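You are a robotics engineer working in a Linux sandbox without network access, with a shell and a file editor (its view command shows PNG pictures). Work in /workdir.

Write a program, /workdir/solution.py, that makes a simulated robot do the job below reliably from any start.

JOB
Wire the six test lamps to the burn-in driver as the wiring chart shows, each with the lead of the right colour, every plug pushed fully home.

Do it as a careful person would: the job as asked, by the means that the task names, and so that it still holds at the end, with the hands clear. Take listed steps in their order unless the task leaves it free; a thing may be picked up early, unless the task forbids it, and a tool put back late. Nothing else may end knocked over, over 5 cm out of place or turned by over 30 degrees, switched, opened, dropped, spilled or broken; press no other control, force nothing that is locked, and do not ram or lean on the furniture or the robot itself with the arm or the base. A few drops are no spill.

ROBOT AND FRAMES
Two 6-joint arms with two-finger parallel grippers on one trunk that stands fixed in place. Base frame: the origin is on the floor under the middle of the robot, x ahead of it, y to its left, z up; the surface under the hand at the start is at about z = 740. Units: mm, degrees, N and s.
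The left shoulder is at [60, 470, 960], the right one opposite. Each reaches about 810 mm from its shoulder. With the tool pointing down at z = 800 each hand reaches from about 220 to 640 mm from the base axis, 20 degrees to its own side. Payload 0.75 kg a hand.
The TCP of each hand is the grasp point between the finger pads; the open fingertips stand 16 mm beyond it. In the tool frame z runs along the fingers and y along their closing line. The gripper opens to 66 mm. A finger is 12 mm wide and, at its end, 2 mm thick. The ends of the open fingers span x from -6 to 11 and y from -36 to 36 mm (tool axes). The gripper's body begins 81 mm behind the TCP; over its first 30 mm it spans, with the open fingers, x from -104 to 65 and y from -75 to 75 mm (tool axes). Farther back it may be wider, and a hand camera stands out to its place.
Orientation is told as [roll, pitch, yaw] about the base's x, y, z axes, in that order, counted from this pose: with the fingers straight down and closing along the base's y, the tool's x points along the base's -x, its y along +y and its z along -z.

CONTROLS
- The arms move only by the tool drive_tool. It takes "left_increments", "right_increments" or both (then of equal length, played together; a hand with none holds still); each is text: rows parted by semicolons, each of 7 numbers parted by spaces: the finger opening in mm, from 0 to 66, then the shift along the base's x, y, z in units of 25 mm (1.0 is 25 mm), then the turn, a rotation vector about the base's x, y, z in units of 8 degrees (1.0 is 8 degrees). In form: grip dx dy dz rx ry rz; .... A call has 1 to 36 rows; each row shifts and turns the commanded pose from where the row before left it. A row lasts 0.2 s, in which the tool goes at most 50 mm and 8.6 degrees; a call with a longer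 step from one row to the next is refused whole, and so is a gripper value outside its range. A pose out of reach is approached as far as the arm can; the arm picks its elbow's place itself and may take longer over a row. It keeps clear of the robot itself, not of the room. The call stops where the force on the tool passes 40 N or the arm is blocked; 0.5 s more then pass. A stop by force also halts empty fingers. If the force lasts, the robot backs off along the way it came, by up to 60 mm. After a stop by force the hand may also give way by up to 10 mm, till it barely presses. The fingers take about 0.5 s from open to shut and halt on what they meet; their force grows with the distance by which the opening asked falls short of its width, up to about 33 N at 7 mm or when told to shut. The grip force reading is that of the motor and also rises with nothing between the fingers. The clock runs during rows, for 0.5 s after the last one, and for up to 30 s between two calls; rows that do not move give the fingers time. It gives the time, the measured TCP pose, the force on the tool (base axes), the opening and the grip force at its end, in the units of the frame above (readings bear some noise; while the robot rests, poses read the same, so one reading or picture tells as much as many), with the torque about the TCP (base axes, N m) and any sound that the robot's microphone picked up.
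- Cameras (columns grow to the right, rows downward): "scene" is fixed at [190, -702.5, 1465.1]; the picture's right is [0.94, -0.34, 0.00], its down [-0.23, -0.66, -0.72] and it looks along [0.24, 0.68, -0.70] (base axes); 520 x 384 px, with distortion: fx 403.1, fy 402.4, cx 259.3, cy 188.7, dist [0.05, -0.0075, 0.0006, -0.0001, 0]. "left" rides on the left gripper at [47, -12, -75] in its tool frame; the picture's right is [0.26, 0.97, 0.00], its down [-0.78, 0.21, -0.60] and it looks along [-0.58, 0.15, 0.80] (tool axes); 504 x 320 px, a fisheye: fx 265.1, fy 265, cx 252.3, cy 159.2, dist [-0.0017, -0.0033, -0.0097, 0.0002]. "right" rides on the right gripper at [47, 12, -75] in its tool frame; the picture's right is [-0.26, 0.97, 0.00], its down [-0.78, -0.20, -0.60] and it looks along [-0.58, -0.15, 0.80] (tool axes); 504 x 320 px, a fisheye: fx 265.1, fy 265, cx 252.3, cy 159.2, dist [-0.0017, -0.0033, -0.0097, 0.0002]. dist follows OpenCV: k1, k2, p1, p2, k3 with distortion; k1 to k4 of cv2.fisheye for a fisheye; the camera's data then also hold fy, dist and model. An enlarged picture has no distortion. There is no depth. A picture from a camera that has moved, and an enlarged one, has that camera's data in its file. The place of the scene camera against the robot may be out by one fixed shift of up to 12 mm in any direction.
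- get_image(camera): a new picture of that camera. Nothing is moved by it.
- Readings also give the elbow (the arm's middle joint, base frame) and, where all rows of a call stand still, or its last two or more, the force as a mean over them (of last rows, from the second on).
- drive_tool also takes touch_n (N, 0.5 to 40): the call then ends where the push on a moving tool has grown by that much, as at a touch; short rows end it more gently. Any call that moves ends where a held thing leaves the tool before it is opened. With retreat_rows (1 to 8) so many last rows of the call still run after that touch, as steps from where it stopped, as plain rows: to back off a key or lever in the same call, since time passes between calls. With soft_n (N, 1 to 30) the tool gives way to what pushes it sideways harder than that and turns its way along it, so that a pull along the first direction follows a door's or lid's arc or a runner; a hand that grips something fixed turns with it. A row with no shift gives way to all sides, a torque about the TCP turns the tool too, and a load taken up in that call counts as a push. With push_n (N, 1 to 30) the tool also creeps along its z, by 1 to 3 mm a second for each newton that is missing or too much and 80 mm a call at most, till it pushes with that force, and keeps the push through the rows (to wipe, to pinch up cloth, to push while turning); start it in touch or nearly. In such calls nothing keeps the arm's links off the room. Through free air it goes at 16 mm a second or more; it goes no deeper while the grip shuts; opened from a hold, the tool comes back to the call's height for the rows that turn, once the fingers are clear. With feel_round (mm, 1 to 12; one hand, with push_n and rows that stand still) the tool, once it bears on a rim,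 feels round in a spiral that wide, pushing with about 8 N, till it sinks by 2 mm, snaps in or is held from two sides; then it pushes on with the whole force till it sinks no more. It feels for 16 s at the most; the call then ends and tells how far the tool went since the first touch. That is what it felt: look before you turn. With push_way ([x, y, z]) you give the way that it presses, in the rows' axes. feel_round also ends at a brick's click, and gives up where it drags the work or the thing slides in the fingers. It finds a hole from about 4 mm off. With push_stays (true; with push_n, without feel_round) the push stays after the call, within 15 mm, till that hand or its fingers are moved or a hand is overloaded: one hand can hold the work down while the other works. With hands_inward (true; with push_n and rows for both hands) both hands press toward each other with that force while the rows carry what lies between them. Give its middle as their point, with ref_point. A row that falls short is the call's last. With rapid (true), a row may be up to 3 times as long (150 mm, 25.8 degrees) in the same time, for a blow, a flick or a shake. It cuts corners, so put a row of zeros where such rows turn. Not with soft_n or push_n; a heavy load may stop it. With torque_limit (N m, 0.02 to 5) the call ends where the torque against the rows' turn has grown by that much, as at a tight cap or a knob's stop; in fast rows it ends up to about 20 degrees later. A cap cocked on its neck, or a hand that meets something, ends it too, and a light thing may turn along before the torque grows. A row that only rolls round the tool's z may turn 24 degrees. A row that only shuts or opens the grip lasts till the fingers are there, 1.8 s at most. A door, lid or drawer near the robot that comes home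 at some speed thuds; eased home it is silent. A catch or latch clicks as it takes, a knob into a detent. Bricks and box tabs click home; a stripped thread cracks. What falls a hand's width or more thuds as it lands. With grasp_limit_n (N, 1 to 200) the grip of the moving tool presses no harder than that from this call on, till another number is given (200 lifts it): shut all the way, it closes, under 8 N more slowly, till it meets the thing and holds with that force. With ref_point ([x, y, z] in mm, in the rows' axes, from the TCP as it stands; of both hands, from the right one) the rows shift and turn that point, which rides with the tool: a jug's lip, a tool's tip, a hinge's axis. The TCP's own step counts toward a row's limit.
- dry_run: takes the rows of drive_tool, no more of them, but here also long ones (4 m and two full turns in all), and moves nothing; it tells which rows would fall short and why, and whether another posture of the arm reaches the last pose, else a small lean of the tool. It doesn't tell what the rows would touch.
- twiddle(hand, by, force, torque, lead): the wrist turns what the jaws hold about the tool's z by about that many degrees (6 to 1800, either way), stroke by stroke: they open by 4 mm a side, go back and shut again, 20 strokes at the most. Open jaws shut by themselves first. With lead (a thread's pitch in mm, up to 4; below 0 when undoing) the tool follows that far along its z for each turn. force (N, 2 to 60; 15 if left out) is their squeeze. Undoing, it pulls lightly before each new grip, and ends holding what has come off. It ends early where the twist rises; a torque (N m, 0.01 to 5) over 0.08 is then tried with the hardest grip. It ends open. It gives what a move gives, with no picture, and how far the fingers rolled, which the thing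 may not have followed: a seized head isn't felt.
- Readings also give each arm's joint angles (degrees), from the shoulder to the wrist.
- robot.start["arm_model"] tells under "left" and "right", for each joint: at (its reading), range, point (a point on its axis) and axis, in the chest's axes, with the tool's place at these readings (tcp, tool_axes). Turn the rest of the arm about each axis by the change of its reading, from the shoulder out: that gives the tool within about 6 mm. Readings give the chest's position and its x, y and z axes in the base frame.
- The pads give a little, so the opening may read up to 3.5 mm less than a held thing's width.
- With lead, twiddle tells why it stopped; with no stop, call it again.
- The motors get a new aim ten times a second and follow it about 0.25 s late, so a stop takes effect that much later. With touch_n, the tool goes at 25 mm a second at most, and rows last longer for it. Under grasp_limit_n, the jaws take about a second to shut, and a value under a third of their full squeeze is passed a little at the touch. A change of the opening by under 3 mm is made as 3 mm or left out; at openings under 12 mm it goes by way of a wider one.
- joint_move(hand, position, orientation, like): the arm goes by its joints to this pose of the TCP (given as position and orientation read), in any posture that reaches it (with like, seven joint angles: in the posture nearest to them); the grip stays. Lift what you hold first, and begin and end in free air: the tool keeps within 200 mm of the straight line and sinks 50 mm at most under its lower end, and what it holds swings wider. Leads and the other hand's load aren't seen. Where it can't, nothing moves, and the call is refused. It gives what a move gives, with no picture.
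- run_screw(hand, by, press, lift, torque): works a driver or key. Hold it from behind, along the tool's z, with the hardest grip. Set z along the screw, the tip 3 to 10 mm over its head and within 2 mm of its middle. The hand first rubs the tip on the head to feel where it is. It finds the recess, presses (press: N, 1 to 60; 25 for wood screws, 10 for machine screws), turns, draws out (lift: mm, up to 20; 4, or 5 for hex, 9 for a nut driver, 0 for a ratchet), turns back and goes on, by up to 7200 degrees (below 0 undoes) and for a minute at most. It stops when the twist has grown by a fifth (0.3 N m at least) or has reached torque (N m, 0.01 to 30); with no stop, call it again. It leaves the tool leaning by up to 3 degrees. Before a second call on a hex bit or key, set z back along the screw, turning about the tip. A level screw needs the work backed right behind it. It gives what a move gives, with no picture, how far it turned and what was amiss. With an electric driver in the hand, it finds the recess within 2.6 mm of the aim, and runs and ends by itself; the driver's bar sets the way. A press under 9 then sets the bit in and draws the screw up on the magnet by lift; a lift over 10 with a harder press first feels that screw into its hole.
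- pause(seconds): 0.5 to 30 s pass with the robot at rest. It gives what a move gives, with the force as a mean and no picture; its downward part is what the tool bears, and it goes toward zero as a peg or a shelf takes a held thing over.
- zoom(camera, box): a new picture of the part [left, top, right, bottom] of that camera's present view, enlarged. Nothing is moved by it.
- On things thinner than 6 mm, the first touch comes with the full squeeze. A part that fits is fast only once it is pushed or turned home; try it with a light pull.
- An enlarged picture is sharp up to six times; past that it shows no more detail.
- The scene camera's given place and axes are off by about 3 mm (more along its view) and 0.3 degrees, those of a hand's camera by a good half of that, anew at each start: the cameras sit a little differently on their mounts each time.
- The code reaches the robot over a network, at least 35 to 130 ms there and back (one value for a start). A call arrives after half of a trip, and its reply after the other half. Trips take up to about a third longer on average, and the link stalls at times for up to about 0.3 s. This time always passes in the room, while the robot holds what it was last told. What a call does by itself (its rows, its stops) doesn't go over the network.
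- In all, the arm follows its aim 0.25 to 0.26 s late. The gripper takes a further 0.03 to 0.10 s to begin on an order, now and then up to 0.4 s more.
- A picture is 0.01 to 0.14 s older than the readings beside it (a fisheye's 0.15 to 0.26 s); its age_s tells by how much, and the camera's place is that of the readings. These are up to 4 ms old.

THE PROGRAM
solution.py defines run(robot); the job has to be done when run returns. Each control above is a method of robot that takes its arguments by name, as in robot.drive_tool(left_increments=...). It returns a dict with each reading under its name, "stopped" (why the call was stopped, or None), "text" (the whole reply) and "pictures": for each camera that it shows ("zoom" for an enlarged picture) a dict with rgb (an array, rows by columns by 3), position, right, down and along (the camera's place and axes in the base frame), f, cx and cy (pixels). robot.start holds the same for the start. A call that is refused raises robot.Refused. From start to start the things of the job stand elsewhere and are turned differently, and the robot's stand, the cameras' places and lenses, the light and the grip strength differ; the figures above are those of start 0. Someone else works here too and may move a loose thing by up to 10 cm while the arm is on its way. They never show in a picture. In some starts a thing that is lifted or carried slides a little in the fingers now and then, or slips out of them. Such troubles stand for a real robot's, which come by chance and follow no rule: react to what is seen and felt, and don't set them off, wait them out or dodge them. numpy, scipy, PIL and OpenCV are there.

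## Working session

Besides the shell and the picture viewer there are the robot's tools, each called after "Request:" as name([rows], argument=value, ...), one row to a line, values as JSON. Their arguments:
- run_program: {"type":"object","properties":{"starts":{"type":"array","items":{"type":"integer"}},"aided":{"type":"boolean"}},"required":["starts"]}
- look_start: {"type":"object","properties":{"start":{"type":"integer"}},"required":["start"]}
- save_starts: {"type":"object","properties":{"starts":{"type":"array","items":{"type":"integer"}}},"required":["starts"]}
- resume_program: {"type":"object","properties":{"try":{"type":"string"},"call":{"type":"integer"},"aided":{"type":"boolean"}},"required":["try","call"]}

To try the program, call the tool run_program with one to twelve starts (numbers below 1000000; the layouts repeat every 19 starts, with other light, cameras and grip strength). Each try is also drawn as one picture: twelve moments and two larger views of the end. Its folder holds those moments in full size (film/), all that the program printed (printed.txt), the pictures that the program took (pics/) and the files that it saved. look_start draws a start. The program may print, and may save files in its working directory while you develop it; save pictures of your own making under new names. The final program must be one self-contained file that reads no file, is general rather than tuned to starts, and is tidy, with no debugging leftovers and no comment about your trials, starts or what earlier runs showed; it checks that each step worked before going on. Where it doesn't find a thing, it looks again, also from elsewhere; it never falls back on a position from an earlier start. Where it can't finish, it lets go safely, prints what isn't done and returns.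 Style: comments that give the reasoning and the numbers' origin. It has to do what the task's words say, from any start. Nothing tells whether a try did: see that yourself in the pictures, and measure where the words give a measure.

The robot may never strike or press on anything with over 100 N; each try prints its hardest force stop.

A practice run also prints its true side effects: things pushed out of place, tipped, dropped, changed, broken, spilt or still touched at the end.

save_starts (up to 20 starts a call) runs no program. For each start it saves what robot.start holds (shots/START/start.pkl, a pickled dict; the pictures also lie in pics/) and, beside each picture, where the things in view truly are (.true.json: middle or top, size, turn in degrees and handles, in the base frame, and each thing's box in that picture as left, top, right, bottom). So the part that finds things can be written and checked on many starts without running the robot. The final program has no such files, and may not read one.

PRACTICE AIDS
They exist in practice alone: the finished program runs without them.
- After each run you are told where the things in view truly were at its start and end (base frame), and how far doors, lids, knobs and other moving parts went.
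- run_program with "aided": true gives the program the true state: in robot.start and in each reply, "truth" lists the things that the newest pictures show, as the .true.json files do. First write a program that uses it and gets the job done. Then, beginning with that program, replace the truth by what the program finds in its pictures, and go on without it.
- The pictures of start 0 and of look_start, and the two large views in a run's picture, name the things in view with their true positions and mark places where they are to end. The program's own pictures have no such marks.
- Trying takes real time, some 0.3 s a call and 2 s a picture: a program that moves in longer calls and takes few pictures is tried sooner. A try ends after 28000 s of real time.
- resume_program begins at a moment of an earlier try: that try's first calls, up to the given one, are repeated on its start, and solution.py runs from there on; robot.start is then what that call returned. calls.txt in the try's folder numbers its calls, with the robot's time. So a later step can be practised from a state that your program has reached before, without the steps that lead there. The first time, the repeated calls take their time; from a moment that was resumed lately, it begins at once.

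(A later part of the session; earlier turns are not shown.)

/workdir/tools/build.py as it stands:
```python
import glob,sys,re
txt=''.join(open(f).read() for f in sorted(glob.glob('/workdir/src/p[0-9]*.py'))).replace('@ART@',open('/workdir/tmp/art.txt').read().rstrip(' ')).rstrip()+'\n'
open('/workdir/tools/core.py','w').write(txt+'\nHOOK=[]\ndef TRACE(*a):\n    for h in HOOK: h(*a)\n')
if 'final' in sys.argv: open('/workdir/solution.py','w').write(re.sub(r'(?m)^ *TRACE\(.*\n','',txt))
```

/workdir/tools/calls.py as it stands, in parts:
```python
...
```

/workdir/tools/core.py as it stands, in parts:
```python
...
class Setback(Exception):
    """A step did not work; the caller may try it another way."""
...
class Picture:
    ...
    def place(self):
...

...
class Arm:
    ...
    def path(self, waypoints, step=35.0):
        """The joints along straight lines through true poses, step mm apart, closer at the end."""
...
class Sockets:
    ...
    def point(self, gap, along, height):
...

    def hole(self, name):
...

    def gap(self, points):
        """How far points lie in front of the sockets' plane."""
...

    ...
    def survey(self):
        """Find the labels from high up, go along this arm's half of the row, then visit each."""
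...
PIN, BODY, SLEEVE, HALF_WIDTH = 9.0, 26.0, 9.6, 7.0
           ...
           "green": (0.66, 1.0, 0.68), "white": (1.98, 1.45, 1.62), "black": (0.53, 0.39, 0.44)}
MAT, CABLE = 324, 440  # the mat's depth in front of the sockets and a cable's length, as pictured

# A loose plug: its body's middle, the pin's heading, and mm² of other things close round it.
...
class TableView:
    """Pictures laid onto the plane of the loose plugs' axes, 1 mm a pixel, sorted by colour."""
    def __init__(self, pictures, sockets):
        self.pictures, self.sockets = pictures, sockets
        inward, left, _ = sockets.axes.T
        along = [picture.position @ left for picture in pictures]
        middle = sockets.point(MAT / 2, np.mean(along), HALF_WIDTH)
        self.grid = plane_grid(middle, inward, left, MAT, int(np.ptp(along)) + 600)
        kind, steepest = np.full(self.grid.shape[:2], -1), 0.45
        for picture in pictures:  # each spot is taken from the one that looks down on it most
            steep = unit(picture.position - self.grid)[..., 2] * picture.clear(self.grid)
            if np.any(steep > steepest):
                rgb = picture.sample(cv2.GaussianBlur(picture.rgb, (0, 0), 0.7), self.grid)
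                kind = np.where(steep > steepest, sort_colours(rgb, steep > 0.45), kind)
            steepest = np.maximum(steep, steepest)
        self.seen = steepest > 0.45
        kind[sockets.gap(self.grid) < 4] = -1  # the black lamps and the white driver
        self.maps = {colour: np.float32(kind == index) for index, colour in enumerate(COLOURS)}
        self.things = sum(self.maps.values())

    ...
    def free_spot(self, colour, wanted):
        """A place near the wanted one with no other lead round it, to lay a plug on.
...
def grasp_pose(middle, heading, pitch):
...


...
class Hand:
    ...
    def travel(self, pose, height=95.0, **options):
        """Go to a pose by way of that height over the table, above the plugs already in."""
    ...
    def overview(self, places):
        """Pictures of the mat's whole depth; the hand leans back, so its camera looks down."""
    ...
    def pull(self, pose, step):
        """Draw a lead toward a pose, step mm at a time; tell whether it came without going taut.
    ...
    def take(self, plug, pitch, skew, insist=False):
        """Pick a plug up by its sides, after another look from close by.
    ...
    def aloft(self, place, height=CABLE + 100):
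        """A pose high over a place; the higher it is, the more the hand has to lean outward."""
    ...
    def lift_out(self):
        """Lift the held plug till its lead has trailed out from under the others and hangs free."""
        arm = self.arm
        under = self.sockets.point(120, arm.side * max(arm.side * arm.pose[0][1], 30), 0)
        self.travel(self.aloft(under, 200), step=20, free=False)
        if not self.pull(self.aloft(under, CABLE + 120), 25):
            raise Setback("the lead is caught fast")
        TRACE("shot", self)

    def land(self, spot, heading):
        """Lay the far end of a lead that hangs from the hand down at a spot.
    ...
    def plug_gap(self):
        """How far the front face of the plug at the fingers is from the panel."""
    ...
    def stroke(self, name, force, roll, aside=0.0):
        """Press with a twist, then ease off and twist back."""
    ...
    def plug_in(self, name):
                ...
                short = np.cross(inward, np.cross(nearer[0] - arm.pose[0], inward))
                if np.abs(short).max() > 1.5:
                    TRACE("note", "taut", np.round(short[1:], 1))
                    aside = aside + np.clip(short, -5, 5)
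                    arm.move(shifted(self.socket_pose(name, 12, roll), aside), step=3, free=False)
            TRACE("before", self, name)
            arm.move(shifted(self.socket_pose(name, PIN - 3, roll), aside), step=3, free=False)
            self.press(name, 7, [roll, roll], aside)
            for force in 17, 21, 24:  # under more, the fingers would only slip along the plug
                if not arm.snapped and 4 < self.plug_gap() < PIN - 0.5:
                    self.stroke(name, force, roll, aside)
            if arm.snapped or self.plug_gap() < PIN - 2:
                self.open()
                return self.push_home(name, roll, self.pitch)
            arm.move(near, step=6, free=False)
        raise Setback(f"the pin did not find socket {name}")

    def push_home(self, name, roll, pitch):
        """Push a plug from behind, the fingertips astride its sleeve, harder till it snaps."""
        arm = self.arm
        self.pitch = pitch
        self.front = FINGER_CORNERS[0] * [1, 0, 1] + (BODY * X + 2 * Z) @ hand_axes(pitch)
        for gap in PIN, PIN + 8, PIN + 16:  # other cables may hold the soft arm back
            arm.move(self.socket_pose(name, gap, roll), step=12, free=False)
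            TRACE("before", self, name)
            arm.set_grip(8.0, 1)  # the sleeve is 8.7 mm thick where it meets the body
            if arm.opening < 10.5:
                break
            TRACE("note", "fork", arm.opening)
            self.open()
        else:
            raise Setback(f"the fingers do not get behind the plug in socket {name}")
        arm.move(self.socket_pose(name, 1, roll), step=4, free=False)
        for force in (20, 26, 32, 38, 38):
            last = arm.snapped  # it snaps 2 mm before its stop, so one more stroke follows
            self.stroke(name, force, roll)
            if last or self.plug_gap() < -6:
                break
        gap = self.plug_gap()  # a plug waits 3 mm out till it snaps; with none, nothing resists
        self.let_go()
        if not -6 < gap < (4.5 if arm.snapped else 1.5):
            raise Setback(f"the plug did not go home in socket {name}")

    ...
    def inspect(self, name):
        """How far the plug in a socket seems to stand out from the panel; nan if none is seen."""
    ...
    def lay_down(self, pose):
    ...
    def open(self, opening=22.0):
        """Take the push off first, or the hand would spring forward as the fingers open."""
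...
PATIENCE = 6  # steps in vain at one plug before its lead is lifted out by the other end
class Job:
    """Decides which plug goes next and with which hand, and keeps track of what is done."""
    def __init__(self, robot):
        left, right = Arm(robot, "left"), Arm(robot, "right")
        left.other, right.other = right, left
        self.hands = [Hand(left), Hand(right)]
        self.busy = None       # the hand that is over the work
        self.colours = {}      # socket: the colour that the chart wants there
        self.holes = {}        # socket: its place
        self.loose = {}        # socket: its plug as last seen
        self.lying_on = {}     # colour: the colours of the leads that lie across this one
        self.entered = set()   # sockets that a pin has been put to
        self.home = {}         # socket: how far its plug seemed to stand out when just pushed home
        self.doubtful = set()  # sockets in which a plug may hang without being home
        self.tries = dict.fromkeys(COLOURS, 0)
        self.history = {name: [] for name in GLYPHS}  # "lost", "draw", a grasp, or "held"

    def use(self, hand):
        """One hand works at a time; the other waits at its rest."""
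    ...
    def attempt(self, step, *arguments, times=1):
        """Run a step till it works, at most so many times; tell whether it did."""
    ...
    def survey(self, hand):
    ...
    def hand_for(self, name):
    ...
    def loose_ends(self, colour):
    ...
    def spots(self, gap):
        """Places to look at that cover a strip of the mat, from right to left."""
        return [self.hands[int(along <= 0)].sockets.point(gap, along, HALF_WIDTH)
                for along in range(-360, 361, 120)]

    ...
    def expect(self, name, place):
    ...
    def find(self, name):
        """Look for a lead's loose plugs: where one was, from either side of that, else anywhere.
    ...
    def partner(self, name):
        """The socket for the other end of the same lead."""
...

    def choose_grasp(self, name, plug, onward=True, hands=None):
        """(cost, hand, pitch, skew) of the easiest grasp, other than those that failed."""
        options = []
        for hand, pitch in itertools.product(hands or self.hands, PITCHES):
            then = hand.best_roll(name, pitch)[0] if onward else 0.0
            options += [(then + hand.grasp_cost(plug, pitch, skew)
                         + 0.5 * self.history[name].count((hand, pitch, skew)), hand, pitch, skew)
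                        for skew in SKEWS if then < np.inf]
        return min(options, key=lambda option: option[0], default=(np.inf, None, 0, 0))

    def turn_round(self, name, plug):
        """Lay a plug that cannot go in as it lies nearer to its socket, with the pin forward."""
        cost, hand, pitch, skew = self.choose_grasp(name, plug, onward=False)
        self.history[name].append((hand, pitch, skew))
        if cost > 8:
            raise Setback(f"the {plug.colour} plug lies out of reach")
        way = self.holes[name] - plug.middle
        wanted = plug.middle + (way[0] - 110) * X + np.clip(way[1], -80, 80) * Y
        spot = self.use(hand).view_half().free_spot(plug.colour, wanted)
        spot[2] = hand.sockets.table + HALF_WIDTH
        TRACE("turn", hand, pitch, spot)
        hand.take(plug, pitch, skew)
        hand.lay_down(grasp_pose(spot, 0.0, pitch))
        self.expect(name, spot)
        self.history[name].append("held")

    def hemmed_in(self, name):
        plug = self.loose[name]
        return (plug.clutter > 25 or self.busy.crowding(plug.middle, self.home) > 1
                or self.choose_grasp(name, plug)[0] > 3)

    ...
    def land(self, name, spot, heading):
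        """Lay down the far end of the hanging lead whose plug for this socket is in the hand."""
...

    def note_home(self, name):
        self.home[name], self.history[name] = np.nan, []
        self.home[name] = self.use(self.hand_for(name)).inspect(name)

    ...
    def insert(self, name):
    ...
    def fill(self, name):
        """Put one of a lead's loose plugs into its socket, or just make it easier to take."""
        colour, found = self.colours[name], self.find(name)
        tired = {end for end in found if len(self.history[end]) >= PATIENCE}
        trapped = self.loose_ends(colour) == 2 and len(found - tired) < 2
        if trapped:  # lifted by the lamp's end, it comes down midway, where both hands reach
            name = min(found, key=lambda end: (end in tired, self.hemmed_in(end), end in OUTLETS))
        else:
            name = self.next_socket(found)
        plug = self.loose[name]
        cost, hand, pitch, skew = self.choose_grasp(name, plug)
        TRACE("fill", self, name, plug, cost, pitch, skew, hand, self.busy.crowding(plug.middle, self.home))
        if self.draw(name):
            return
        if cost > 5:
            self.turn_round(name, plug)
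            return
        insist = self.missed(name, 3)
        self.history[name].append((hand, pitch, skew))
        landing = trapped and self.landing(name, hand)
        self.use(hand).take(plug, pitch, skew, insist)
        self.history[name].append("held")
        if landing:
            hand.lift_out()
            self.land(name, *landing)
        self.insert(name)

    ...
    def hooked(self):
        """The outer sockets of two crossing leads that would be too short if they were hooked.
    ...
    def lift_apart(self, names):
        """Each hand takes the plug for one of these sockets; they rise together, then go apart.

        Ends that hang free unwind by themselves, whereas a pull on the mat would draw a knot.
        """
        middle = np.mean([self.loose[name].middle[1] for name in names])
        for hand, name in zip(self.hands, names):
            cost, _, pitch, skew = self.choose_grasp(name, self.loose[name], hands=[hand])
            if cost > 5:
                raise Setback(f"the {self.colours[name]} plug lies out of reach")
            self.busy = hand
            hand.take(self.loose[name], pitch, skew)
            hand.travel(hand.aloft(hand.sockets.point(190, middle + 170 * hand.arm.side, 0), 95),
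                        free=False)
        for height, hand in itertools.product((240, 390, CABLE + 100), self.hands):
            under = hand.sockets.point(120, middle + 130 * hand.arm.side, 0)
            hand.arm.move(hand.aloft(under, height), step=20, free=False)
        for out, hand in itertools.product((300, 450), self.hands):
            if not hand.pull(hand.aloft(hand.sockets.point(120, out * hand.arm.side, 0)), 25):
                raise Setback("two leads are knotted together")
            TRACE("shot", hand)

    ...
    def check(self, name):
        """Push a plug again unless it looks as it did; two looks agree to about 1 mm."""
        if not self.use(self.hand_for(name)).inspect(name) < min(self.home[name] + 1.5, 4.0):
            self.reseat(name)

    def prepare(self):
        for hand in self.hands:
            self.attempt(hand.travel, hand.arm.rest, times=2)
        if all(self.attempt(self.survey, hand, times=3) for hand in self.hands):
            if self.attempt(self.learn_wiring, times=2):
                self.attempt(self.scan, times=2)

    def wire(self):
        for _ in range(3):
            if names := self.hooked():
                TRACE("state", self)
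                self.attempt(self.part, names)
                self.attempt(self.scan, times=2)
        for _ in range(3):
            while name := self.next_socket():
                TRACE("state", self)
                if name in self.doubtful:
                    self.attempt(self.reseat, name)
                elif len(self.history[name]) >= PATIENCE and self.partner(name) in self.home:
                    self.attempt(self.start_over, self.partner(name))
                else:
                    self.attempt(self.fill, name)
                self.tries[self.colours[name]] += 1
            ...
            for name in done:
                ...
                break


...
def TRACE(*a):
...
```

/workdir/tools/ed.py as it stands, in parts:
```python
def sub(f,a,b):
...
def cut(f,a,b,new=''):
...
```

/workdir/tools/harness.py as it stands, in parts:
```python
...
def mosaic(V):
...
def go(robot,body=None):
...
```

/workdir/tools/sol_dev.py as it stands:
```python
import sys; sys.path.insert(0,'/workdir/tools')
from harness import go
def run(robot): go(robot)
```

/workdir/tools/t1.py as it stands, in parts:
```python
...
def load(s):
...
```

View /workdir/start0/pics/000_scene.png

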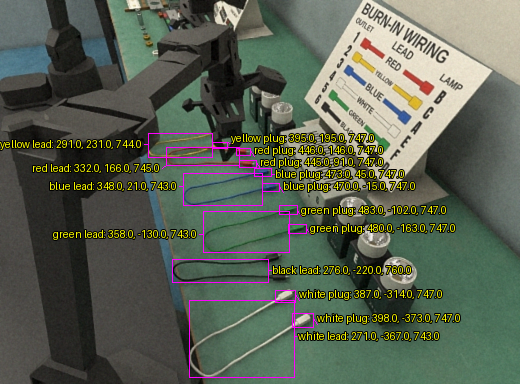

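```bash
cd /workdir && cat src/p3_rig.py | sed -n 95,276p; cat tools/t8.py; ls shots | head -30 | tr '\n' ' '
```

```text
        for picture, seen in self.sightings.items():
            for name, ray in seen.items():
                sight = picture.axes @ ray
                sight *= self.gap(picture.position) / (sight @ inward)
                votes.append((name, (picture.position + sight) @ left, 150**2 / (sight @ sight)))
        tally = [(sum(w for other, y, w in votes if other == name and abs(y - spot) < 25),
                  name, spot) for name, spot, _ in votes]
        self.along, self.trust = {}, {}
        for weight, name, spot in sorted(tally, reverse=True):
            if name not in self.along and all(abs(y - spot) > 25 for y in self.along.values()):
                self.along[name], self.trust[name] = spot, weight
        agree = (abs(self.along.get(name, np.inf) - spot) < 25 for name, spot, _ in votes)
        self.sightings = {picture: {name: ray for name, ray in seen.items() if next(agree)}
                          for picture, seen in self.sightings.items()}

    def fit(self):
        """Least squares over all sightings; one that is over a pixel off counts less."""
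        self.vote()
        names = list(self.along)
        rows = [(picture.joints, picture.mount, picture.mount_axes, names.index(name), ray)
                for picture, seen in self.sightings.items() for name, ray in seen.items()]
        if len(rows) < 4:
            raise Setback(f"the {self.arm.hand} camera lost the labels")
        joints, mount, mount_axes, which, rays = map(np.array, zip(*rows))
        cuts = [3, 3 + len(names)]

        def misses(values):
            (distance, heading, table), along, errors = np.split(values, cuts)
            labels = distance * X + along[:, None] * Y + (table + SOCKET_HEIGHT + LABEL_HEIGHT) * Z
            eye, axes = self.arm.camera_pose(joints, mount, mount_axes, errors)
            expected = np.einsum("ni,nij->nj", labels[which] @ turn(heading * Z).T - eye, axes)
            pixels = (unit(expected) - rays) * self.arm.lens.focal[0]
            pixels /= (1 + np.sum(pixels ** 2, axis=1, keepdims=True)) ** 0.3
            unlikely = np.r_[errors / Arm.ERROR_SIZES, heading / 10, (table - TABLE) / 4]
            return np.r_[pixels.ravel(), 0.4 * unlikely]  # a sighting is good to 0.4 pixels

        start = np.r_[self.distance, self.heading, self.table, list(self.along.values()),
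                      self.arm.errors]
        best = least_squares(misses, start, x_scale="jac", ftol=1e-4, max_nfev=40).x
        (self.distance, self.heading, self.table), along, self.arm.errors = np.split(best, cuts)
        self.along = dict(zip(names, along))
        for picture in self.sightings:
            picture.place()

    def stand(self, gap, along, height, pitch, roll, heading):
        """A pose in front of the row; roll and heading count toward the arm's own side."""
        side = self.arm.side
        return (self.point(gap, along, height),
                hand_axes(pitch, -roll * side, self.heading + heading * side))

    def sight_from(self, pose):
        """Add a picture to the fit. The distance may still be off, and with it the labels' size."""
        self.arm.move(pose, still=1)
        picture = self.arm.look()
        gaps = (0, 14, -14, 28, -28) if len(self.sightings) < 4 else (0,)
        self.sightings[picture] = max((self.match(picture, 25, gap) for gap in gaps), key=len)
        self.fit()

    def survey(self):
        """Find the labels from high up, go along this arm's half of the row, then visit each."""
        arm, side = self.arm, self.arm.side
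        self.distance = None
        for y, pitch, heading in (60, 35, 0), (180, 30, 15), (120, 20, -15), (120, 50, 0):
            arm.move((np.array([380.0, y * side, TABLE + 220]),
                      hand_axes(pitch, 0, heading * side)), still=1)
            self.discover(arm.look())
            if self.distance is not None:
                break
        else:
            raise Setback(f"the {arm.hand} camera did not find the sockets")
        # The wrist's errors show only if it turns, so the hand leans another way at each stop.
        # Share of the way out, gap, height, pitch, roll and heading:
        for share, gap, *lean in ((0.0, 90, 150, 38, 0, 0), (0.0, 70, 120, 35, 10, -20),
                                  (0.0, 45, 110, 30, 25, 0), (0.25, 60, 120, 35, -10, 15),
                                  (0.5, 70, 125, 40, 20, 0), (0.7, 45, 120, 25, -15, -20),
                                  (0.85, 60, 125, 30, 10, 20)):
            far = max(side * y for y in self.along.values())
            pose = self.stand(gap, side * (35 + share * (far - 35)), *lean)
            if arm.strain(*pose) < 3:
                self.sight_from(pose)
        if sum(map(bool, self.sightings.values())) < 4:
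            raise Setback(f"the {arm.hand} camera saw too few labels to go closer")
        for out in sorted((side * y for y in self.along.values() if side * y > -42), reverse=True):
            poses = [self.stand(50, side * out, 65, 15, roll, 0) for roll in (0, 8, 16, 24, 32)]
            self.sight_from(min(poses, key=lambda pose: max(arm.strain(*pose), 0.7)))
        self.sightings = {picture: self.match(picture, 5) for picture in self.sightings}
        self.fit()
        TRACE("survey", self)


# ---------------------------------------------------------------- the chart

# The printed colours, as shares of the paper's red, green and blue.
PRINTED = {"red": (0.9, 0.3, 0.27), "yellow": (1.0, 0.85, 0.27), "blue": (0.3, 0.48, 0.85),
           "green": (0.3, 0.68, 0.4), "white": (1.0, 1.0, 1.0), "black": (0.26, 0.26, 0.28)}


def glyph_scores(patch, names):
    """How well each glyph, drawn three times as fine, fits a slightly larger patch of print.

    B, D, E and F share most of their ink, so the edges of the crossbars count as well.
    """
    def bars(ink):
        return cv2.Sobel(cv2.GaussianBlur(ink, (0, 0), 1.5), -1, 0, 1)[13:-13]

    seen = (patch.max() - patch) / (np.ptp(patch) + 1)
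    scores = []
    for name in names:
        ink = cv2.resize(GLYPHS[name], None, fx=3, fy=3, interpolation=cv2.INTER_CUBIC)
        misfit = cv2.matchTemplate(bars(seen), bars(ink), cv2.TM_SQDIFF) / ink.size
        scores.append((correlate(255 * seen, ink) - 2 * misfit).max())
    return scores


def find_column(picture, names, middle, right, down):
    """The places of six evenly spaced glyphs under one another on the card, or None."""
    rows, columns = GLYPHS[names[0]].shape
    smooth = cv2.GaussianBlur(picture.grey, (0, 0), 0.8)
    best, column = 0.7, None
    for cell in 1.15 * 1.07 ** np.arange(9):
        grid = plane_grid(middle, cell * right, cell * down, int(900 / cell), int(330 / cell))
        card = picture.sample(smooth, grid)
        scores = np.array([correlate(card, -GLYPHS[name]) for name in names])
        # The upright strip in which all six glyphs fit best; the words are in another type.
        first = max(cv2.dilate(scores.max(axis=1), np.ones((1, 15))).sum(axis=0).argmax() - 10, 0)
        strip, places = scores.max(axis=0)[:, first:first + 21], []
        for _ in names:
            _, weakest, _, (u, v) = cv2.minMaxLoc(strip)
            places.append(grid[v:v + rows, first + u:first + u + columns].mean(axis=(0, 1)))
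            strip[max(v - rows + 3, 0):v + rows - 2] = 0.0
        places = np.array(sorted(places, key=lambda place: place @ down))
        steps = np.diff(places, axis=0)
        if weakest > best and np.abs(steps - steps.mean(axis=0)).max() < 4 * cell:
            best, column = weakest, places
    return column


def read_column(picture, sockets, names):
    """The chart's outlet or lamp column as {colour: name}, or None if it is not plain to see."""
    inward, left, _ = sockets.axes.T
    down = -unit(Z + 0.47 * inward)  # the card stands behind the driver and leans by 25 degrees
    places = find_column(picture, names, sockets.point(-190, 0.0, 190), -left, down)
    if places is None:
        return None
    step = (places[-1] - places[0]) / (len(places) - 1)
    across = -left * np.linalg.norm(step)
    # A row is as high as 65 of the fine glyphs' pixels. Each name stands once in its column.
    scores = np.array([glyph_scores(picture.sample(
        picture.grey, plane_grid(place, across / 65, step / 65, 53, 68)), names)
        for place in places])
    glyphs = linear_sum_assignment(-scores)[1]
    loss = np.diag(scores[:, glyphs])[:, None] - scores[:, glyphs]
    least_loss_by_swapping = (loss + loss.T)[np.triu_indices(len(names), 1)].min()
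    # A lead's drawn plug lies 1.15 rows from its glyph, toward the middle, with paper between.
    spots = places + np.array([1.15, 0.5])[:, None, None] * (-across if names == LAMPS else across)
    swatches, paper = picture.sample(cv2.GaussianBlur(picture.rgb, (0, 0), 1.5), spots)
    unlike = np.linalg.norm((swatches / (paper + 1))[:, None] - list(PRINTED.values()), axis=2)
    rows, colours = linear_sum_assignment(unlike)
    TRACE("chart", names, least_loss_by_swapping, unlike[rows, colours].max(), swatches / paper)
    if least_loss_by_swapping < 0.05 or unlike[rows, colours].max() > 0.33:
        return None
    return {list(PRINTED)[colour]: names[glyph] for colour, glyph in zip(colours, glyphs)}


def read_chart(views):
    """{colour: (outlet, lamp)}. The fingers hide part of the card, so the hand pans over it."""
    columns = {OUTLETS: None, LAMPS: None}
    for sockets in views:
        arm = sockets.arm
        for heading in (0, 15, -15, -30, 30):
            arm.move((sockets.point(150, 60 * arm.side, 220),
                      hand_axes(38, 0, sockets.heading + heading)), still=1)
            tcp, tool = arm.pose
            picture = arm.zoom(tcp - 18 * tool[:, 0], 42)  # through the gap between the fingers
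            for names in columns:
                columns[names] = columns[names] or read_column(picture, sockets, names)
            if all(columns.values()):
                return {c: (columns[OUTLETS][c], columns[LAMPS][c]) for c in PRINTED}
        arm.move(arm.rest)
    raise Setback("the chart could not be read")


import sys,glob; sys.path.insert(0,'/workdir/tools')
import core
from core import *
from rec import *
CH=dict(red='1B',yellow='2C',blue='3A',white='4E',green='5F',black='6D')
class S: pass
for s in map(int,sys.argv[1:]):
    O=pickle.load(open(f'/workdir/tmp/over{s}.pkl','rb'));r=S();r.start=pickle.load(open(f'/workdir/shots/{s}/start.pkl','rb'))
    j=Job(r)
    for h,k in zip(j.hands,(0,len(O)//2)): h.sockets=O[k][1];h.arm=h.sockets.arm;h.overview=lambda p,k=k:[o[0] for o in O[k:k+len(O)//2]]
    j.use=lambda h:h;core.read_chart=lambda v:CH;core.print=lambda *a:0;j.learn_wiring();j.scan();o=''
    while n:=j.next_socket(): o+=n;j.home[n]=0
    print(s,o,{c:v for c,v in j.lying_on.items() if v})
0 1 10 11 12 13 14 15 16 17 18 2 3 4 5 6 7 8 9 
```

```bash
cd /workdir && python3 - <<'E'
import json,glob,collections
N=collections.Counter()
for f in sorted(glob.glob('shots/*/pics/*scene.true.json')+glob.glob('shots/*/*scene.true.json')):
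    T=json.load(open(f)); T=T if isinstance(T,list) else T.get('things',T)
    for t in T: N[t['name']]+=1
print(N)
E
cat > solution.py <<'E'
import sys; sys.path.insert(0,'/workdir/tools')
from harness import *
def body(R):
    j=Job(R)
    for h in j.hands: h.travel(h.arm.rest)
    for h in j.hands:
        j.survey(h)
        P=h.overview(h.arm.side*np.arange(380,800,90))
        V=TableView(P,h.sockets);cv2.imwrite(f'side_{h.arm.hand}.png',np.hstack([mosaic(V),np.uint8(255*np.repeat(V.things[...,None],3,2))]))
        cv2.imwrite(f'raw_{h.arm.hand}.png',np.uint8(P[2].rgb[...,::-1]))
        print(h.arm.hand,[np.round(p.position) for p in P],V.grid[0,0],V.grid[-1,-1])
def run(robot): go(robot,body)
E
python3 tools/build.py
```

```text
Counter({'red plug': 38, 'yellow plug': 38, 'blue plug': 38, 'white plug': 38, 'green plug': 38, 'red lead': 19, 'yellow lead': 19, 'blue lead': 19, 'white lead': 19, 'green lead': 19, 'black lead': 19})
```

Request:
run_program(starts=[0,5,11], aided=true)

```text
start 0: the program ran to its end; ended at 102 s after 83 calls; force stops 0; side effects: none; picture: runs/033_start0/film.png
truly, at the start (base frame, mm): red lead middle [332.0, 166.0, 745.0]; red plug middle [446.0, 146.0, 747.0], turned -117.0 degrees; red plug middle [445.0, 91.0, 747.0], turned -116.0 degrees; yellow lead middle [291.0, 231.0, 744.0]; yellow plug middle [430.0, 257.0, 747.0], turned -90.0 degrees; yellow plug middle [395.0, 195.0, 747.0], turned -84.0 degrees; blue lead middle [348.0, 21.0, 743.0]; blue plug middle [473.0, 45.0, 747.0], turned -93.0 degrees; blue plug middle [470.0, -15.0, 747.0], turned -93.0 degrees; white lead middle [271.0, -367.0, 743.0]; white plug middle [387.0, -314.0, 747.0], turned -79.0 degrees; white plug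 middle [398.0, -373.0, 747.0], turned -79.0 degrees; green lead middle [358.0, -130.0, 743.0]; green plug middle [483.0, -102.0, 747.0], turned -91.0 degrees; green plug middle [480.0, -163.0, 747.0], turned -92.0 degrees; black lead middle [276.0, -220.0, 760.0]
truly, at the end (base frame, mm): red lead middle [332.0, 166.0, 745.0]; red plug middle [446.0, 146.0, 747.0], turned -117.0 degrees; red plug middle [445.0, 91.0, 747.0], turned -116.0 degrees; yellow lead middle [291.0, 231.0, 744.0]; yellow plug middle [430.0, 257.0, 747.0], turned -90.0 degrees; yellow plug middle [395.0, 195.0, 747.0], turned -84.0 degrees; blue lead middle [348.0, 21.0, 743.0]; blue plug middle [473.0, 45.0, 747.0], turned -93.0 degrees; blue plug middle [470.0, -15.0, 747.0], turned -93.0 degrees; white lead middle [271.0, -367.0, 743.0]; white plug middle [387.0, -314.0, 747.0], turned -79.0 degrees; white plug middle [398.0, -373.0, 747.0], turned -79.0 degrees; green lead middle [358.0, -130.0, 743.0]; green plug middle [483.0, -102.0, 747.0], turned -91.0 degrees; green plug middle [480.0, -163.0, 747.0], turned -92.0 degrees; black lead middle [276.0, -220.0, 760.0]
left [array([ 293.,  369., 1006.]), array([ 296.,  458., 1007.]), array([ 295.,  549., 1005.]), array([ 294.,  640., 1005.]), array([ 293.,  729., 1005.])] [201.86  69.21 738.73] [ 521.13 1029.45  738.73]
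right [array([ 301., -366., 1017.]), array([ 302., -456., 1017.]), array([ 301., -546., 1017.]), array([ 303., -636., 1015.]), array([ 304., -726., 1016.])] [  212.76 -1025.28   750.46] [530.87 -65.65 750.46]

start 5: the program ran to its end; ended at 101 s after 83 calls; force stops 0; side effects: none; picture: runs/033_start5/film.png
truly, at the start (base frame, mm): red lead middle [279.0, 146.0, 744.0]; red plug middle [401.0, 121.0, 747.0], turned -113.0 degrees; red plug middle [384.0, 75.0, 747.0], turned -112.0 degrees; yellow lead middle [324.0, 199.0, 744.0]; yellow plug middle [442.0, 247.0, 747.0], turned -81.0 degrees; yellow plug middle [449.0, 189.0, 747.0], turned -84.0 degrees; blue lead middle [308.0, -42.0, 744.0]; blue plug middle [421.0, 16.0, 747.0], turned -71.0 degrees; blue plug middle [434.0, -36.0, 747.0], turned -77.0 degrees; white lead middle [310.0, -356.0, 743.0]; white plug middle [437.0, -356.0, 747.0], turned -104.0 degrees; white plug middle [423.0, -414.0, 747.0], turned -104.0 degrees; green lead middle [293.0, -118.0, 744.0]; green plug middle [415.0, -106.0, 747.0], turned -98.0 degrees; green plug middle [416.0, -162.0, 747.0], turned -101.0 degrees; black lead middle [323.0, -250.0, 743.0]
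truly, at the end (base frame, mm): red lead middle [279.0, 146.0, 744.0]; red plug middle [401.0, 121.0, 747.0], turned -113.0 degrees; red plug middle [384.0, 75.0, 747.0], turned -112.0 degrees; yellow lead middle [324.0, 199.0, 744.0]; yellow plug middle [442.0, 247.0, 747.0], turned -81.0 degrees; yellow plug middle [449.0, 189.0, 747.0], turned -84.0 degrees; blue lead middle [308.0, -42.0, 744.0]; blue plug middle [421.0, 16.0, 747.0], turned -71.0 degrees; blue plug middle [434.0, -36.0, 747.0], turned -77.0 degrees; white lead middle [310.0, -356.0, 743.0]; white plug middle [437.0, -356.0, 747.0], turned -104.0 degrees; white plug middle [423.0, -414.0, 747.0], turned -104.0 degrees; green lead middle [293.0, -118.0, 744.0]; green plug middle [415.0, -106.0, 747.0], turned -98.0 degrees; green plug middle [416.0, -162.0, 747.0], turned -101.0 degrees; black lead middle [323.0, -250.0, 743.0]
left [array([ 291.,  373., 1009.]), array([ 290.,  463., 1010.]), array([ 289.,  553., 1010.]), array([ 287.,  644., 1010.]), array([ 285.,  733., 1010.])] [206.8   72.24 744.94] [ 508.42 1037.19  744.94]
right [array([ 297., -363., 1017.]), array([ 298., -453., 1017.]), array([ 300., -541., 1017.]), array([ 302., -631., 1017.]), array([ 304., -721., 1017.])] [  215.67 -1021.6    751.15] [522.97 -59.44 751.15]

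start 11: the program ran to its end; ended at 105 s after 83 calls; force stops 0; side effects: none; picture: runs/033_start11/film.png
truly, at the start (base frame, mm): red lead middle [298.0, 105.0, 743.0]; red plug middle [420.0, 138.0, 747.0], turned -88.0 degrees; red plug middle [422.0, 78.0, 747.0], turned -88.0 degrees; yellow lead middle [337.0, 252.0, 743.0]; yellow plug middle [444.0, 319.0, 747.0], turned -71.0 degrees; yellow plug middle [463.0, 263.0, 747.0], turned -71.0 degrees; blue lead middle [336.0, -41.0, 743.0]; blue plug middle [451.0, 13.0, 747.0], turned -79.0 degrees; blue plug middle [463.0, -46.0, 747.0], turned -79.0 degrees; white lead middle [339.0, -314.0, 743.0]; white plug middle [464.0, -291.0, 747.0], turned -93.0 degrees; white plug middle [460.0, -351.0, 747.0], turned -93.0 degrees; green lead middle [346.0, -122.0, 743.0]; green plug middle [468.0, -99.0, 747.0], turned -88.0 degrees; green plug middle [470.0, -159.0, 747.0], turned -88.0 degrees; black lead middle [271.0, -182.0, 743.0]
truly, at the end (base frame, mm): red lead middle [298.0, 105.0, 743.0]; red plug middle [420.0, 138.0, 747.0], turned -88.0 degrees; red plug middle [422.0, 78.0, 747.0], turned -88.0 degrees; yellow lead middle [337.0, 252.0, 743.0]; yellow plug middle [444.0, 319.0, 747.0], turned -71.0 degrees; yellow plug middle [463.0, 263.0, 747.0], turned -71.0 degrees; blue lead middle [336.0, -41.0, 743.0]; blue plug middle [451.0, 13.0, 747.0], turned -79.0 degrees; blue plug middle [463.0, -46.0, 747.0], turned -79.0 degrees; white lead middle [339.0, -314.0, 743.0]; white plug middle [464.0, -291.0, 747.0], turned -93.0 degrees; green lead middle [346.0, -122.0, 743.0]; green plug middle [468.0, -99.0, 747.0], turned -88.0 degrees; green plug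 middle [470.0, -159.0, 747.0], turned -88.0 degrees; black lead middle [271.0, -182.0, 743.0]; black plug middle [397.0, -164.0, 747.0], turned -95.0 degrees
left [array([ 299.,  374., 1012.]), array([ 297.,  464., 1014.]), array([ 297.,  553., 1013.]), array([ 295.,  643., 1013.]), array([ 292.,  734., 1013.])] [214.5   71.92 744.07] [ 516.66 1037.69  744.07]
right [array([ 303., -371., 1008.]), array([ 303., -461., 1008.]), array([ 303., -551., 1009.]), array([ 303., -641., 1009.]), array([ 301., -730., 1008.])] [  204.14 -1028.94   742.26] [536.44 -74.13 742.26]
```

```bash
cd /workdir && python3 - <<'E'
import cv2,numpy as np
ims=[]
for s in 0,5,11:
    for h in 'left','right':
        a=cv2.imread(f'runs/033_start{s}/side_{h}.png')[:955,:324]
        if h=='right': a=a[::-1].copy()
        else: a=a.copy()
        for y in range(100,1000,100): cv2.putText(a,str(y),(0,y-70),0,.5,(0,255,255),1)
        ims.append(a)
cv2.imwrite('tmp/m.png',cv2.resize(np.hstack(ims),None,fx=.7,fy=.7))
E
```

```text
(no output)
```

View /workdir/tmp/m.png

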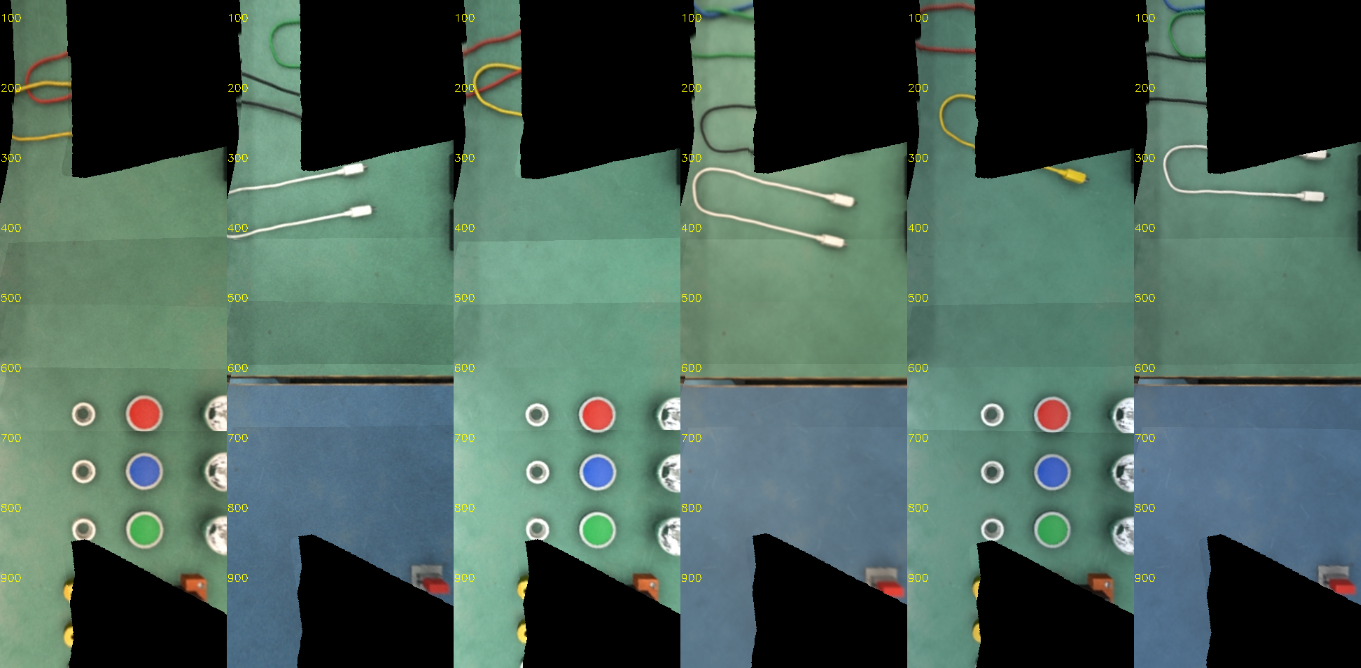

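```bash
cd /workdir && cp tools/sol_dev.py solution.py; grep '^#380' runs/032_start1023/trace.txt | cut -c1-400; python3 tools/calls.py 032_start1023 yellow 388-403 | cut -c1-200; python3 - <<'E'
import re,glob,collections,numpy as np
D=collections.defaultdict(list)
for f in glob.glob('/workdir/runs/03[02]_start*/trace.txt')+glob.glob('/workdir/runs/029_start*/trace.txt'):
    for m in re.finditer(r'I(\w):([\d.]+)\((-?[\d.]+),(-?[\d.]+)\) \[(\w{3})(\d+)\]',open(f).read()):
        D[m[5],int(m[6])>=516].append((-float(m[3]),float(m[2]),int(m[6])))
for k,v in sorted(D.items()):
    v=np.array(v)
    print(k,len(v),np.round(np.percentile(v[:,0],[0,2,50,98,100]),1),'score',np.round(np.percentile(v[:,1],[0,2,50]),2)) if k[1] else print(k,v.tolist())
E
```

```text
#380 t494 yellow 2 l (383,221,108) c0.9 p25 s0 cl0 cr0.0 o0.8 d(-0.6,1.0,1.8) h0.56(1.3,0.9,0.0)0 b(-0.2,-0.7) F7:3.0 b(-0.6,0.6) F20:-26.0 F0:-23.1S << the plug did not go home in socket 2 #406>> I2:0.10(11.3,-3.9) 
388 driv l n2 g25 d[ 4 -4  5] [374 220 760] F [-12  11   4] 25.0 (517,140,785|0,91) (376,214,749|105,81)   
389 driv l n3 g0 d[0 0 0] [374 220 761] F [-7  8  4] 12.5 (517,140,785|0,91) (376,214,749|106,81)   
390 driv l n22 g0 d[  88 -195   69] [460  24 824] F [-12  13   4] 12.5 (517,140,785|1,91) (454,11,817|1,83)   
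391 zoom l  (454,11,817|1,83)   ['zoom']
392 driv l n5 g0 d[ 36   3 -34] [496  26 790] F [-13  13   6] 12.5 (490,13,783|1,82)   
393 driv l n4 g0 d[10 -3  5] [507  23 795] F [-17  16   3] 12.5 (501,10,788|1,83)   
394 driv l n3 g0 d[6 0 0] [512  23 796] F [-15  14   5] 12.5 (507,10,788|1,83)   
395 driv l n2 g0 d[13  7  7] [515  24 796] F [-13   5   2] 12.5 (509,11,788|1,83)   
396 driv l n1 g0 d[-10  -6  -7] [515  24 796] F [-17  15   4] 12.5 (509,11,788|1,82)   
397 driv l n2 g22 d[0 0 0] [517  24 796] F [-6  4  4] 22.4 (510,16,790|-9,76)   
398 driv l n4 g22 d[-25  -6  19] [492  22 793] F [ 16 -17  -8] 22.4 (479,40,756|-25,49)   
399 driv l n1 g8 d[0 0 0] [492  22 793] F [ 14 -13  -8] 9.0 (479,40,756|-25,49)   
400 driv l n3 g8 d[  9   4 -22] [500  23 793] F [-14  15   3] 9.0 (479,40,756|-25,49)   
401 driv l n6 g8 d[41 22 44] [526  38 802] F [  8 -13 -11] 9.0 (479,40,756|-25,49)   
402 driv l n6 g8 d[-16 -25 -43] [523  31 790] F [ 16 -15  -7] 9.0 (479,40,756|-25,49)  stopped in row 4 ( 
403 driv l n1 g8 d[ -3   0 -12] [523  31 790] F [ 6 -5 -2] 9.0 (479,40,756|-25,49)   
('bla', True) 35 [-1.7 -1.6 -0.8  0.5  0.6] score [0.58 0.62 0.73]
('blu', False) [[-0.4, 0.56, 515.0]]
('blu', True) 143 [-3.  -1.7 -0.4  1.2  1.5] score [0.45 0.5  0.72]
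('gre', True) 154 [-2.3 -1.9 -0.4  1.3  2.3] score [0.48 0.51 0.7 ]
('red', False) [[2.8, 0.28, 511.0]]
('red', True) 145 [-2.9 -1.7 -0.1  0.8  1.2] score [0.52 0.57 0.86]
('whi', False) [[1.3, 0.61, 515.0], [1.0, 0.72, 514.0]]
('whi', True) 140 [-1.5 -1.3 -0.3  0.9  1.2] score [0.52 0.55 0.91]
('yel', True) 148 [-3.6 -1.2  0.1  1.4  1.9] score [0.5  0.54 0.8 ]
```

```bash
cd /workdir && cp -r src tmp/src_v6 && cat tools/ed.py | head -20 && python3 - <<'E'
import sys; sys.path.insert(0,'tools')
from ed import *
J='p7_job';H='p6_hand';P='p4_plug'
cut(J,'    def turn_round(self, name, plug):','    def hemmed_in',
'''    def lay_near(self, name, wanted, heading=0.0, hands=None):
        """Pick a loose plug up and lay it on a bare piece of the mat, near a wanted place."""
        plug = self.loose[name]
        cost, hand, pitch, skew = self.choose_grasp(name, onward=False, hands=hands)
        self.history[name].append((hand, pitch, skew))
        if cost > 8:
            raise Setback(f"the {plug.colour} plug lies out of reach")
        side = hand.arm.side
        places = side * (max(side * wanted[1], 110) + np.array([90, 0, -90]))
        view = TableView(self.use(hand).overview(places), hand.sockets)
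        spot = view.free_spot(plug.colour, wanted)
        TRACE("turn", hand, pitch, spot)
        hand.take(plug, pitch, skew)
        hand.lay_down(grasp_pose(spot, heading, pitch))
        self.expect(name, spot)
        self.history[name].append("held")

    def set_aside(self, hand):
        """Lay the outermost lead on a hand's side beyond the last socket, where nothing buries it.

        It would else end up under two or three wired cables, and a pull would knot it to them.
        """
        side = hand.arm.side
        last = max(side * hole[1] for hole in self.holes.values())
        outer = max(self.loose, key=lambda name: side * self.loose[name].middle[1])
        for name, out in (outer, last + 115), (self.partner(outer), last + 55):
            if name in self.find(name) and side * self.loose[name].middle[1] < out - 20:
                self.lay_near(name, hand.sockets.point(110, side * out, 0), 15 * side, [hand])
                self.history[name] = []

''')
sub(J,'''    def choose_grasp(self, name, plug, onward=True, hands=None):
        """(cost, hand, pitch, skew) of the easiest grasp, other than those that failed."""
        options = []''','''    def choose_grasp(self, name, onward=True, hands=None):
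        """(cost, hand, pitch, skew) of the easiest grasp, other than those that failed."""
        plug, options = self.loose[name], []''')
sub(J,'self.choose_grasp(name, plug)[0] > 3','self.choose_grasp(name)[0] > 3')
sub(J,'cost, hand, pitch, skew = self.choose_grasp(name, plug)','cost, hand, pitch, skew = self.choose_grasp(name)')
sub(J,'self.choose_grasp(name, self.loose[name], hands=[hand])','self.choose_grasp(name, hands=[hand])')
sub(J,'''        if cost > 5:
            self.turn_round(name, plug)
            return
''','''        if cost > 5:  # it cannot go in as it lies: lay it nearer, with the pin forward
            way = self.holes[name] - plug.middle
            self.lay_near(name, plug.middle + (way[0] - 110) * X + np.clip(way[1], -80, 80) * Y)
            return
''')
sub(J,'''        trapped = self.loose_ends(colour) == 2 and len(found - tired) < 2
''','''        trapped = self.loose_ends(colour) == 2 > len(found - tired) and colour not in self.knotted
''')
sub(J,'''        if landing:
            hand.lift_out()
            self.land(name, *landing)
''','''        if landing:
            self.free(name, *landing)
''')
sub(J,'''        hand.lift_out()
        self.land(name, *landing)
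''','''        self.free(name, *landing)
''')
sub(J,'''    def note_home(''','''    def free(self, name, spot, heading):
        """Lift a lead out by the held plug. If it is caught, more pulls would only knot it."""
        if self.busy.lift_out():
            self.land(name, spot, heading)
        else:
            print(f"the {self.colours[name]} lead is caught, and is wired as it lies")
            self.knotted.add(self.colours[name])

    def note_home(''')
sub(J,'''        self.tries = dict''','''        self.knotted = set()   # colours of the leads that would not lift out
        self.tries = dict''')
sub(J,'''                elif len(self.history[name]) >= PATIENCE and self.partner(name) in self.home:
''','''                elif (len(self.history[name]) >= PATIENCE and self.partner(name) in self.home
                      and self.colours[name] not in self.knotted):
''')
sub(J,'''        if not self.use(self.hand_for(name)).inspect(name) < min(self.home[name] + 1.5, 4.0):''',
'''        if not self.use(self.hand_for(name)).inspect(name) < np.clip(self.home[name] + 1.5, 2, 4):''')
sub(J,'''    def wire(self):
        for _ in range(3):
            if names := self.hooked():
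                TRACE("state", self)
                self.attempt(self.part, names)
                self.attempt(self.scan, times=2)
''','''    def sort_out(self):
        """While all leads are loose: make room at both ends of the row, and part hooked ones."""
        for hand in self.hands:
            TRACE("state", self)
            self.attempt(self.set_aside, hand, times=3)
        for _ in range(4):
            self.attempt(self.scan, times=2)
            if not (names := self.hooked()):
                break
            TRACE("state", self)
            self.attempt(self.part, names)

    def wire(self):
''')
sub(J,'''        if all(self.attempt(self.survey, hand, times=3) for hand in self.hands):
            if self.attempt(self.learn_wiring, times=2):
                self.attempt(self.scan, times=2)
''','''        if (all(self.attempt(self.survey, hand, times=3) for hand in self.hands)
                and self.attempt(self.learn_wiring, times=2) and self.attempt(self.scan, times=2)):
            self.sort_out()
''')
sub(J,'range(-360, 361, 120)','range(-480, 481, 120)')
sub(H,'''        """Lift the held plug till its lead has trailed out from under the others and hangs free."""''',
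'''        """Lift the held plug till its lead has trailed out and hangs free; tell whether it did."""''')
sub(H,'''        if not self.pull(self.aloft(under, CABLE + 120), 25):
            raise Setback("the lead is caught fast")
        TRACE("shot", self)
''','''        return self.pull(self.aloft(under, CABLE + 120), 25)
''')
sub(H,'''            for force in 17, 21, 24:  # under more, the fingers would only slip along the plug
                if not arm.snapped and 4 < self.plug_gap() < PIN - 0.5:
''','''            for force, enough in (17, 0), (21, 3), (24, 4):  # under more, the fingers would slip
                if not arm.snapped and enough < self.plug_gap() < PIN - 0.5:
''')
sub(H,'''            last = arm.snapped  # it snaps 2 mm before its stop, so one more stroke follows
            self.stroke(name, force, roll)
            if last or self.plug_gap() < -6:
''','''            last = arm.snapped  # it snaps 2 mm before its stop, so one more stroke follows
            self.stroke(name, force, roll)
            if last or self.plug_gap() < (0.5 if force > 20 else -6):
''')
sub(P,'''        self.seen = steepest > 0.45
        kind[sockets.gap(self.grid) < 4] = -1  # the black lamps and the white driver
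''','''        self.seen = (steepest > 0.45) & (np.abs(self.grid @ left) < MAT_SIDE)
        kind[~self.seen | (sockets.gap(self.grid) < 4)] = -1  # black lamps and the white driver
''')
sub(P,'''MAT, CABLE = 324, 440  # the mat's depth in front of the sockets and a cable's length, as pictured
''','''# As pictured: the mat's depth in front of the sockets, its half width, and a cable's length.
MAT, MAT_SIDE, CABLE = 324, 595, 440
''')
E
python3 tools/build.py && python3 tools/undef.py tools/core.py
```

```text
def sub(f,a,b):
    f='/workdir/src/'+f if '/' not in f else f
    s=open(f).read();assert s.count(a)==1,(f,s.count(a),a);open(f,'w').write(s.replace(a,b))
def cut(f,a,b,new=''):
    f='/workdir/src/'+f if '/' not in f else f
    s=open(f).read();assert s.count(a)==1,(f,s.count(a),a);i=s.index(a);j=s.index(b,i) if b else len(s);open(f,'w').write(s[:i]+new+s[j:])
unused globals {'CORNERS', 'run'}
long [1004, 1111, 1123, 1137, 1660]Traceback (most recent call last):
  File "<stdin>", line 4, in <module>
  File "/workdir/tools/ed.py", line 6, in cut
    s=open(f).read();assert s.count(a)==1,(f,s.count(a),a);i=s.index(a);j=s.index(b,i) if b else len(s);open(f,'w').write(s[:i]+new+s[j:])
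      ~~~~^^^
FileNotFoundError: [Errno 2] No such file or directory: '/workdir/src/p7_job'
```

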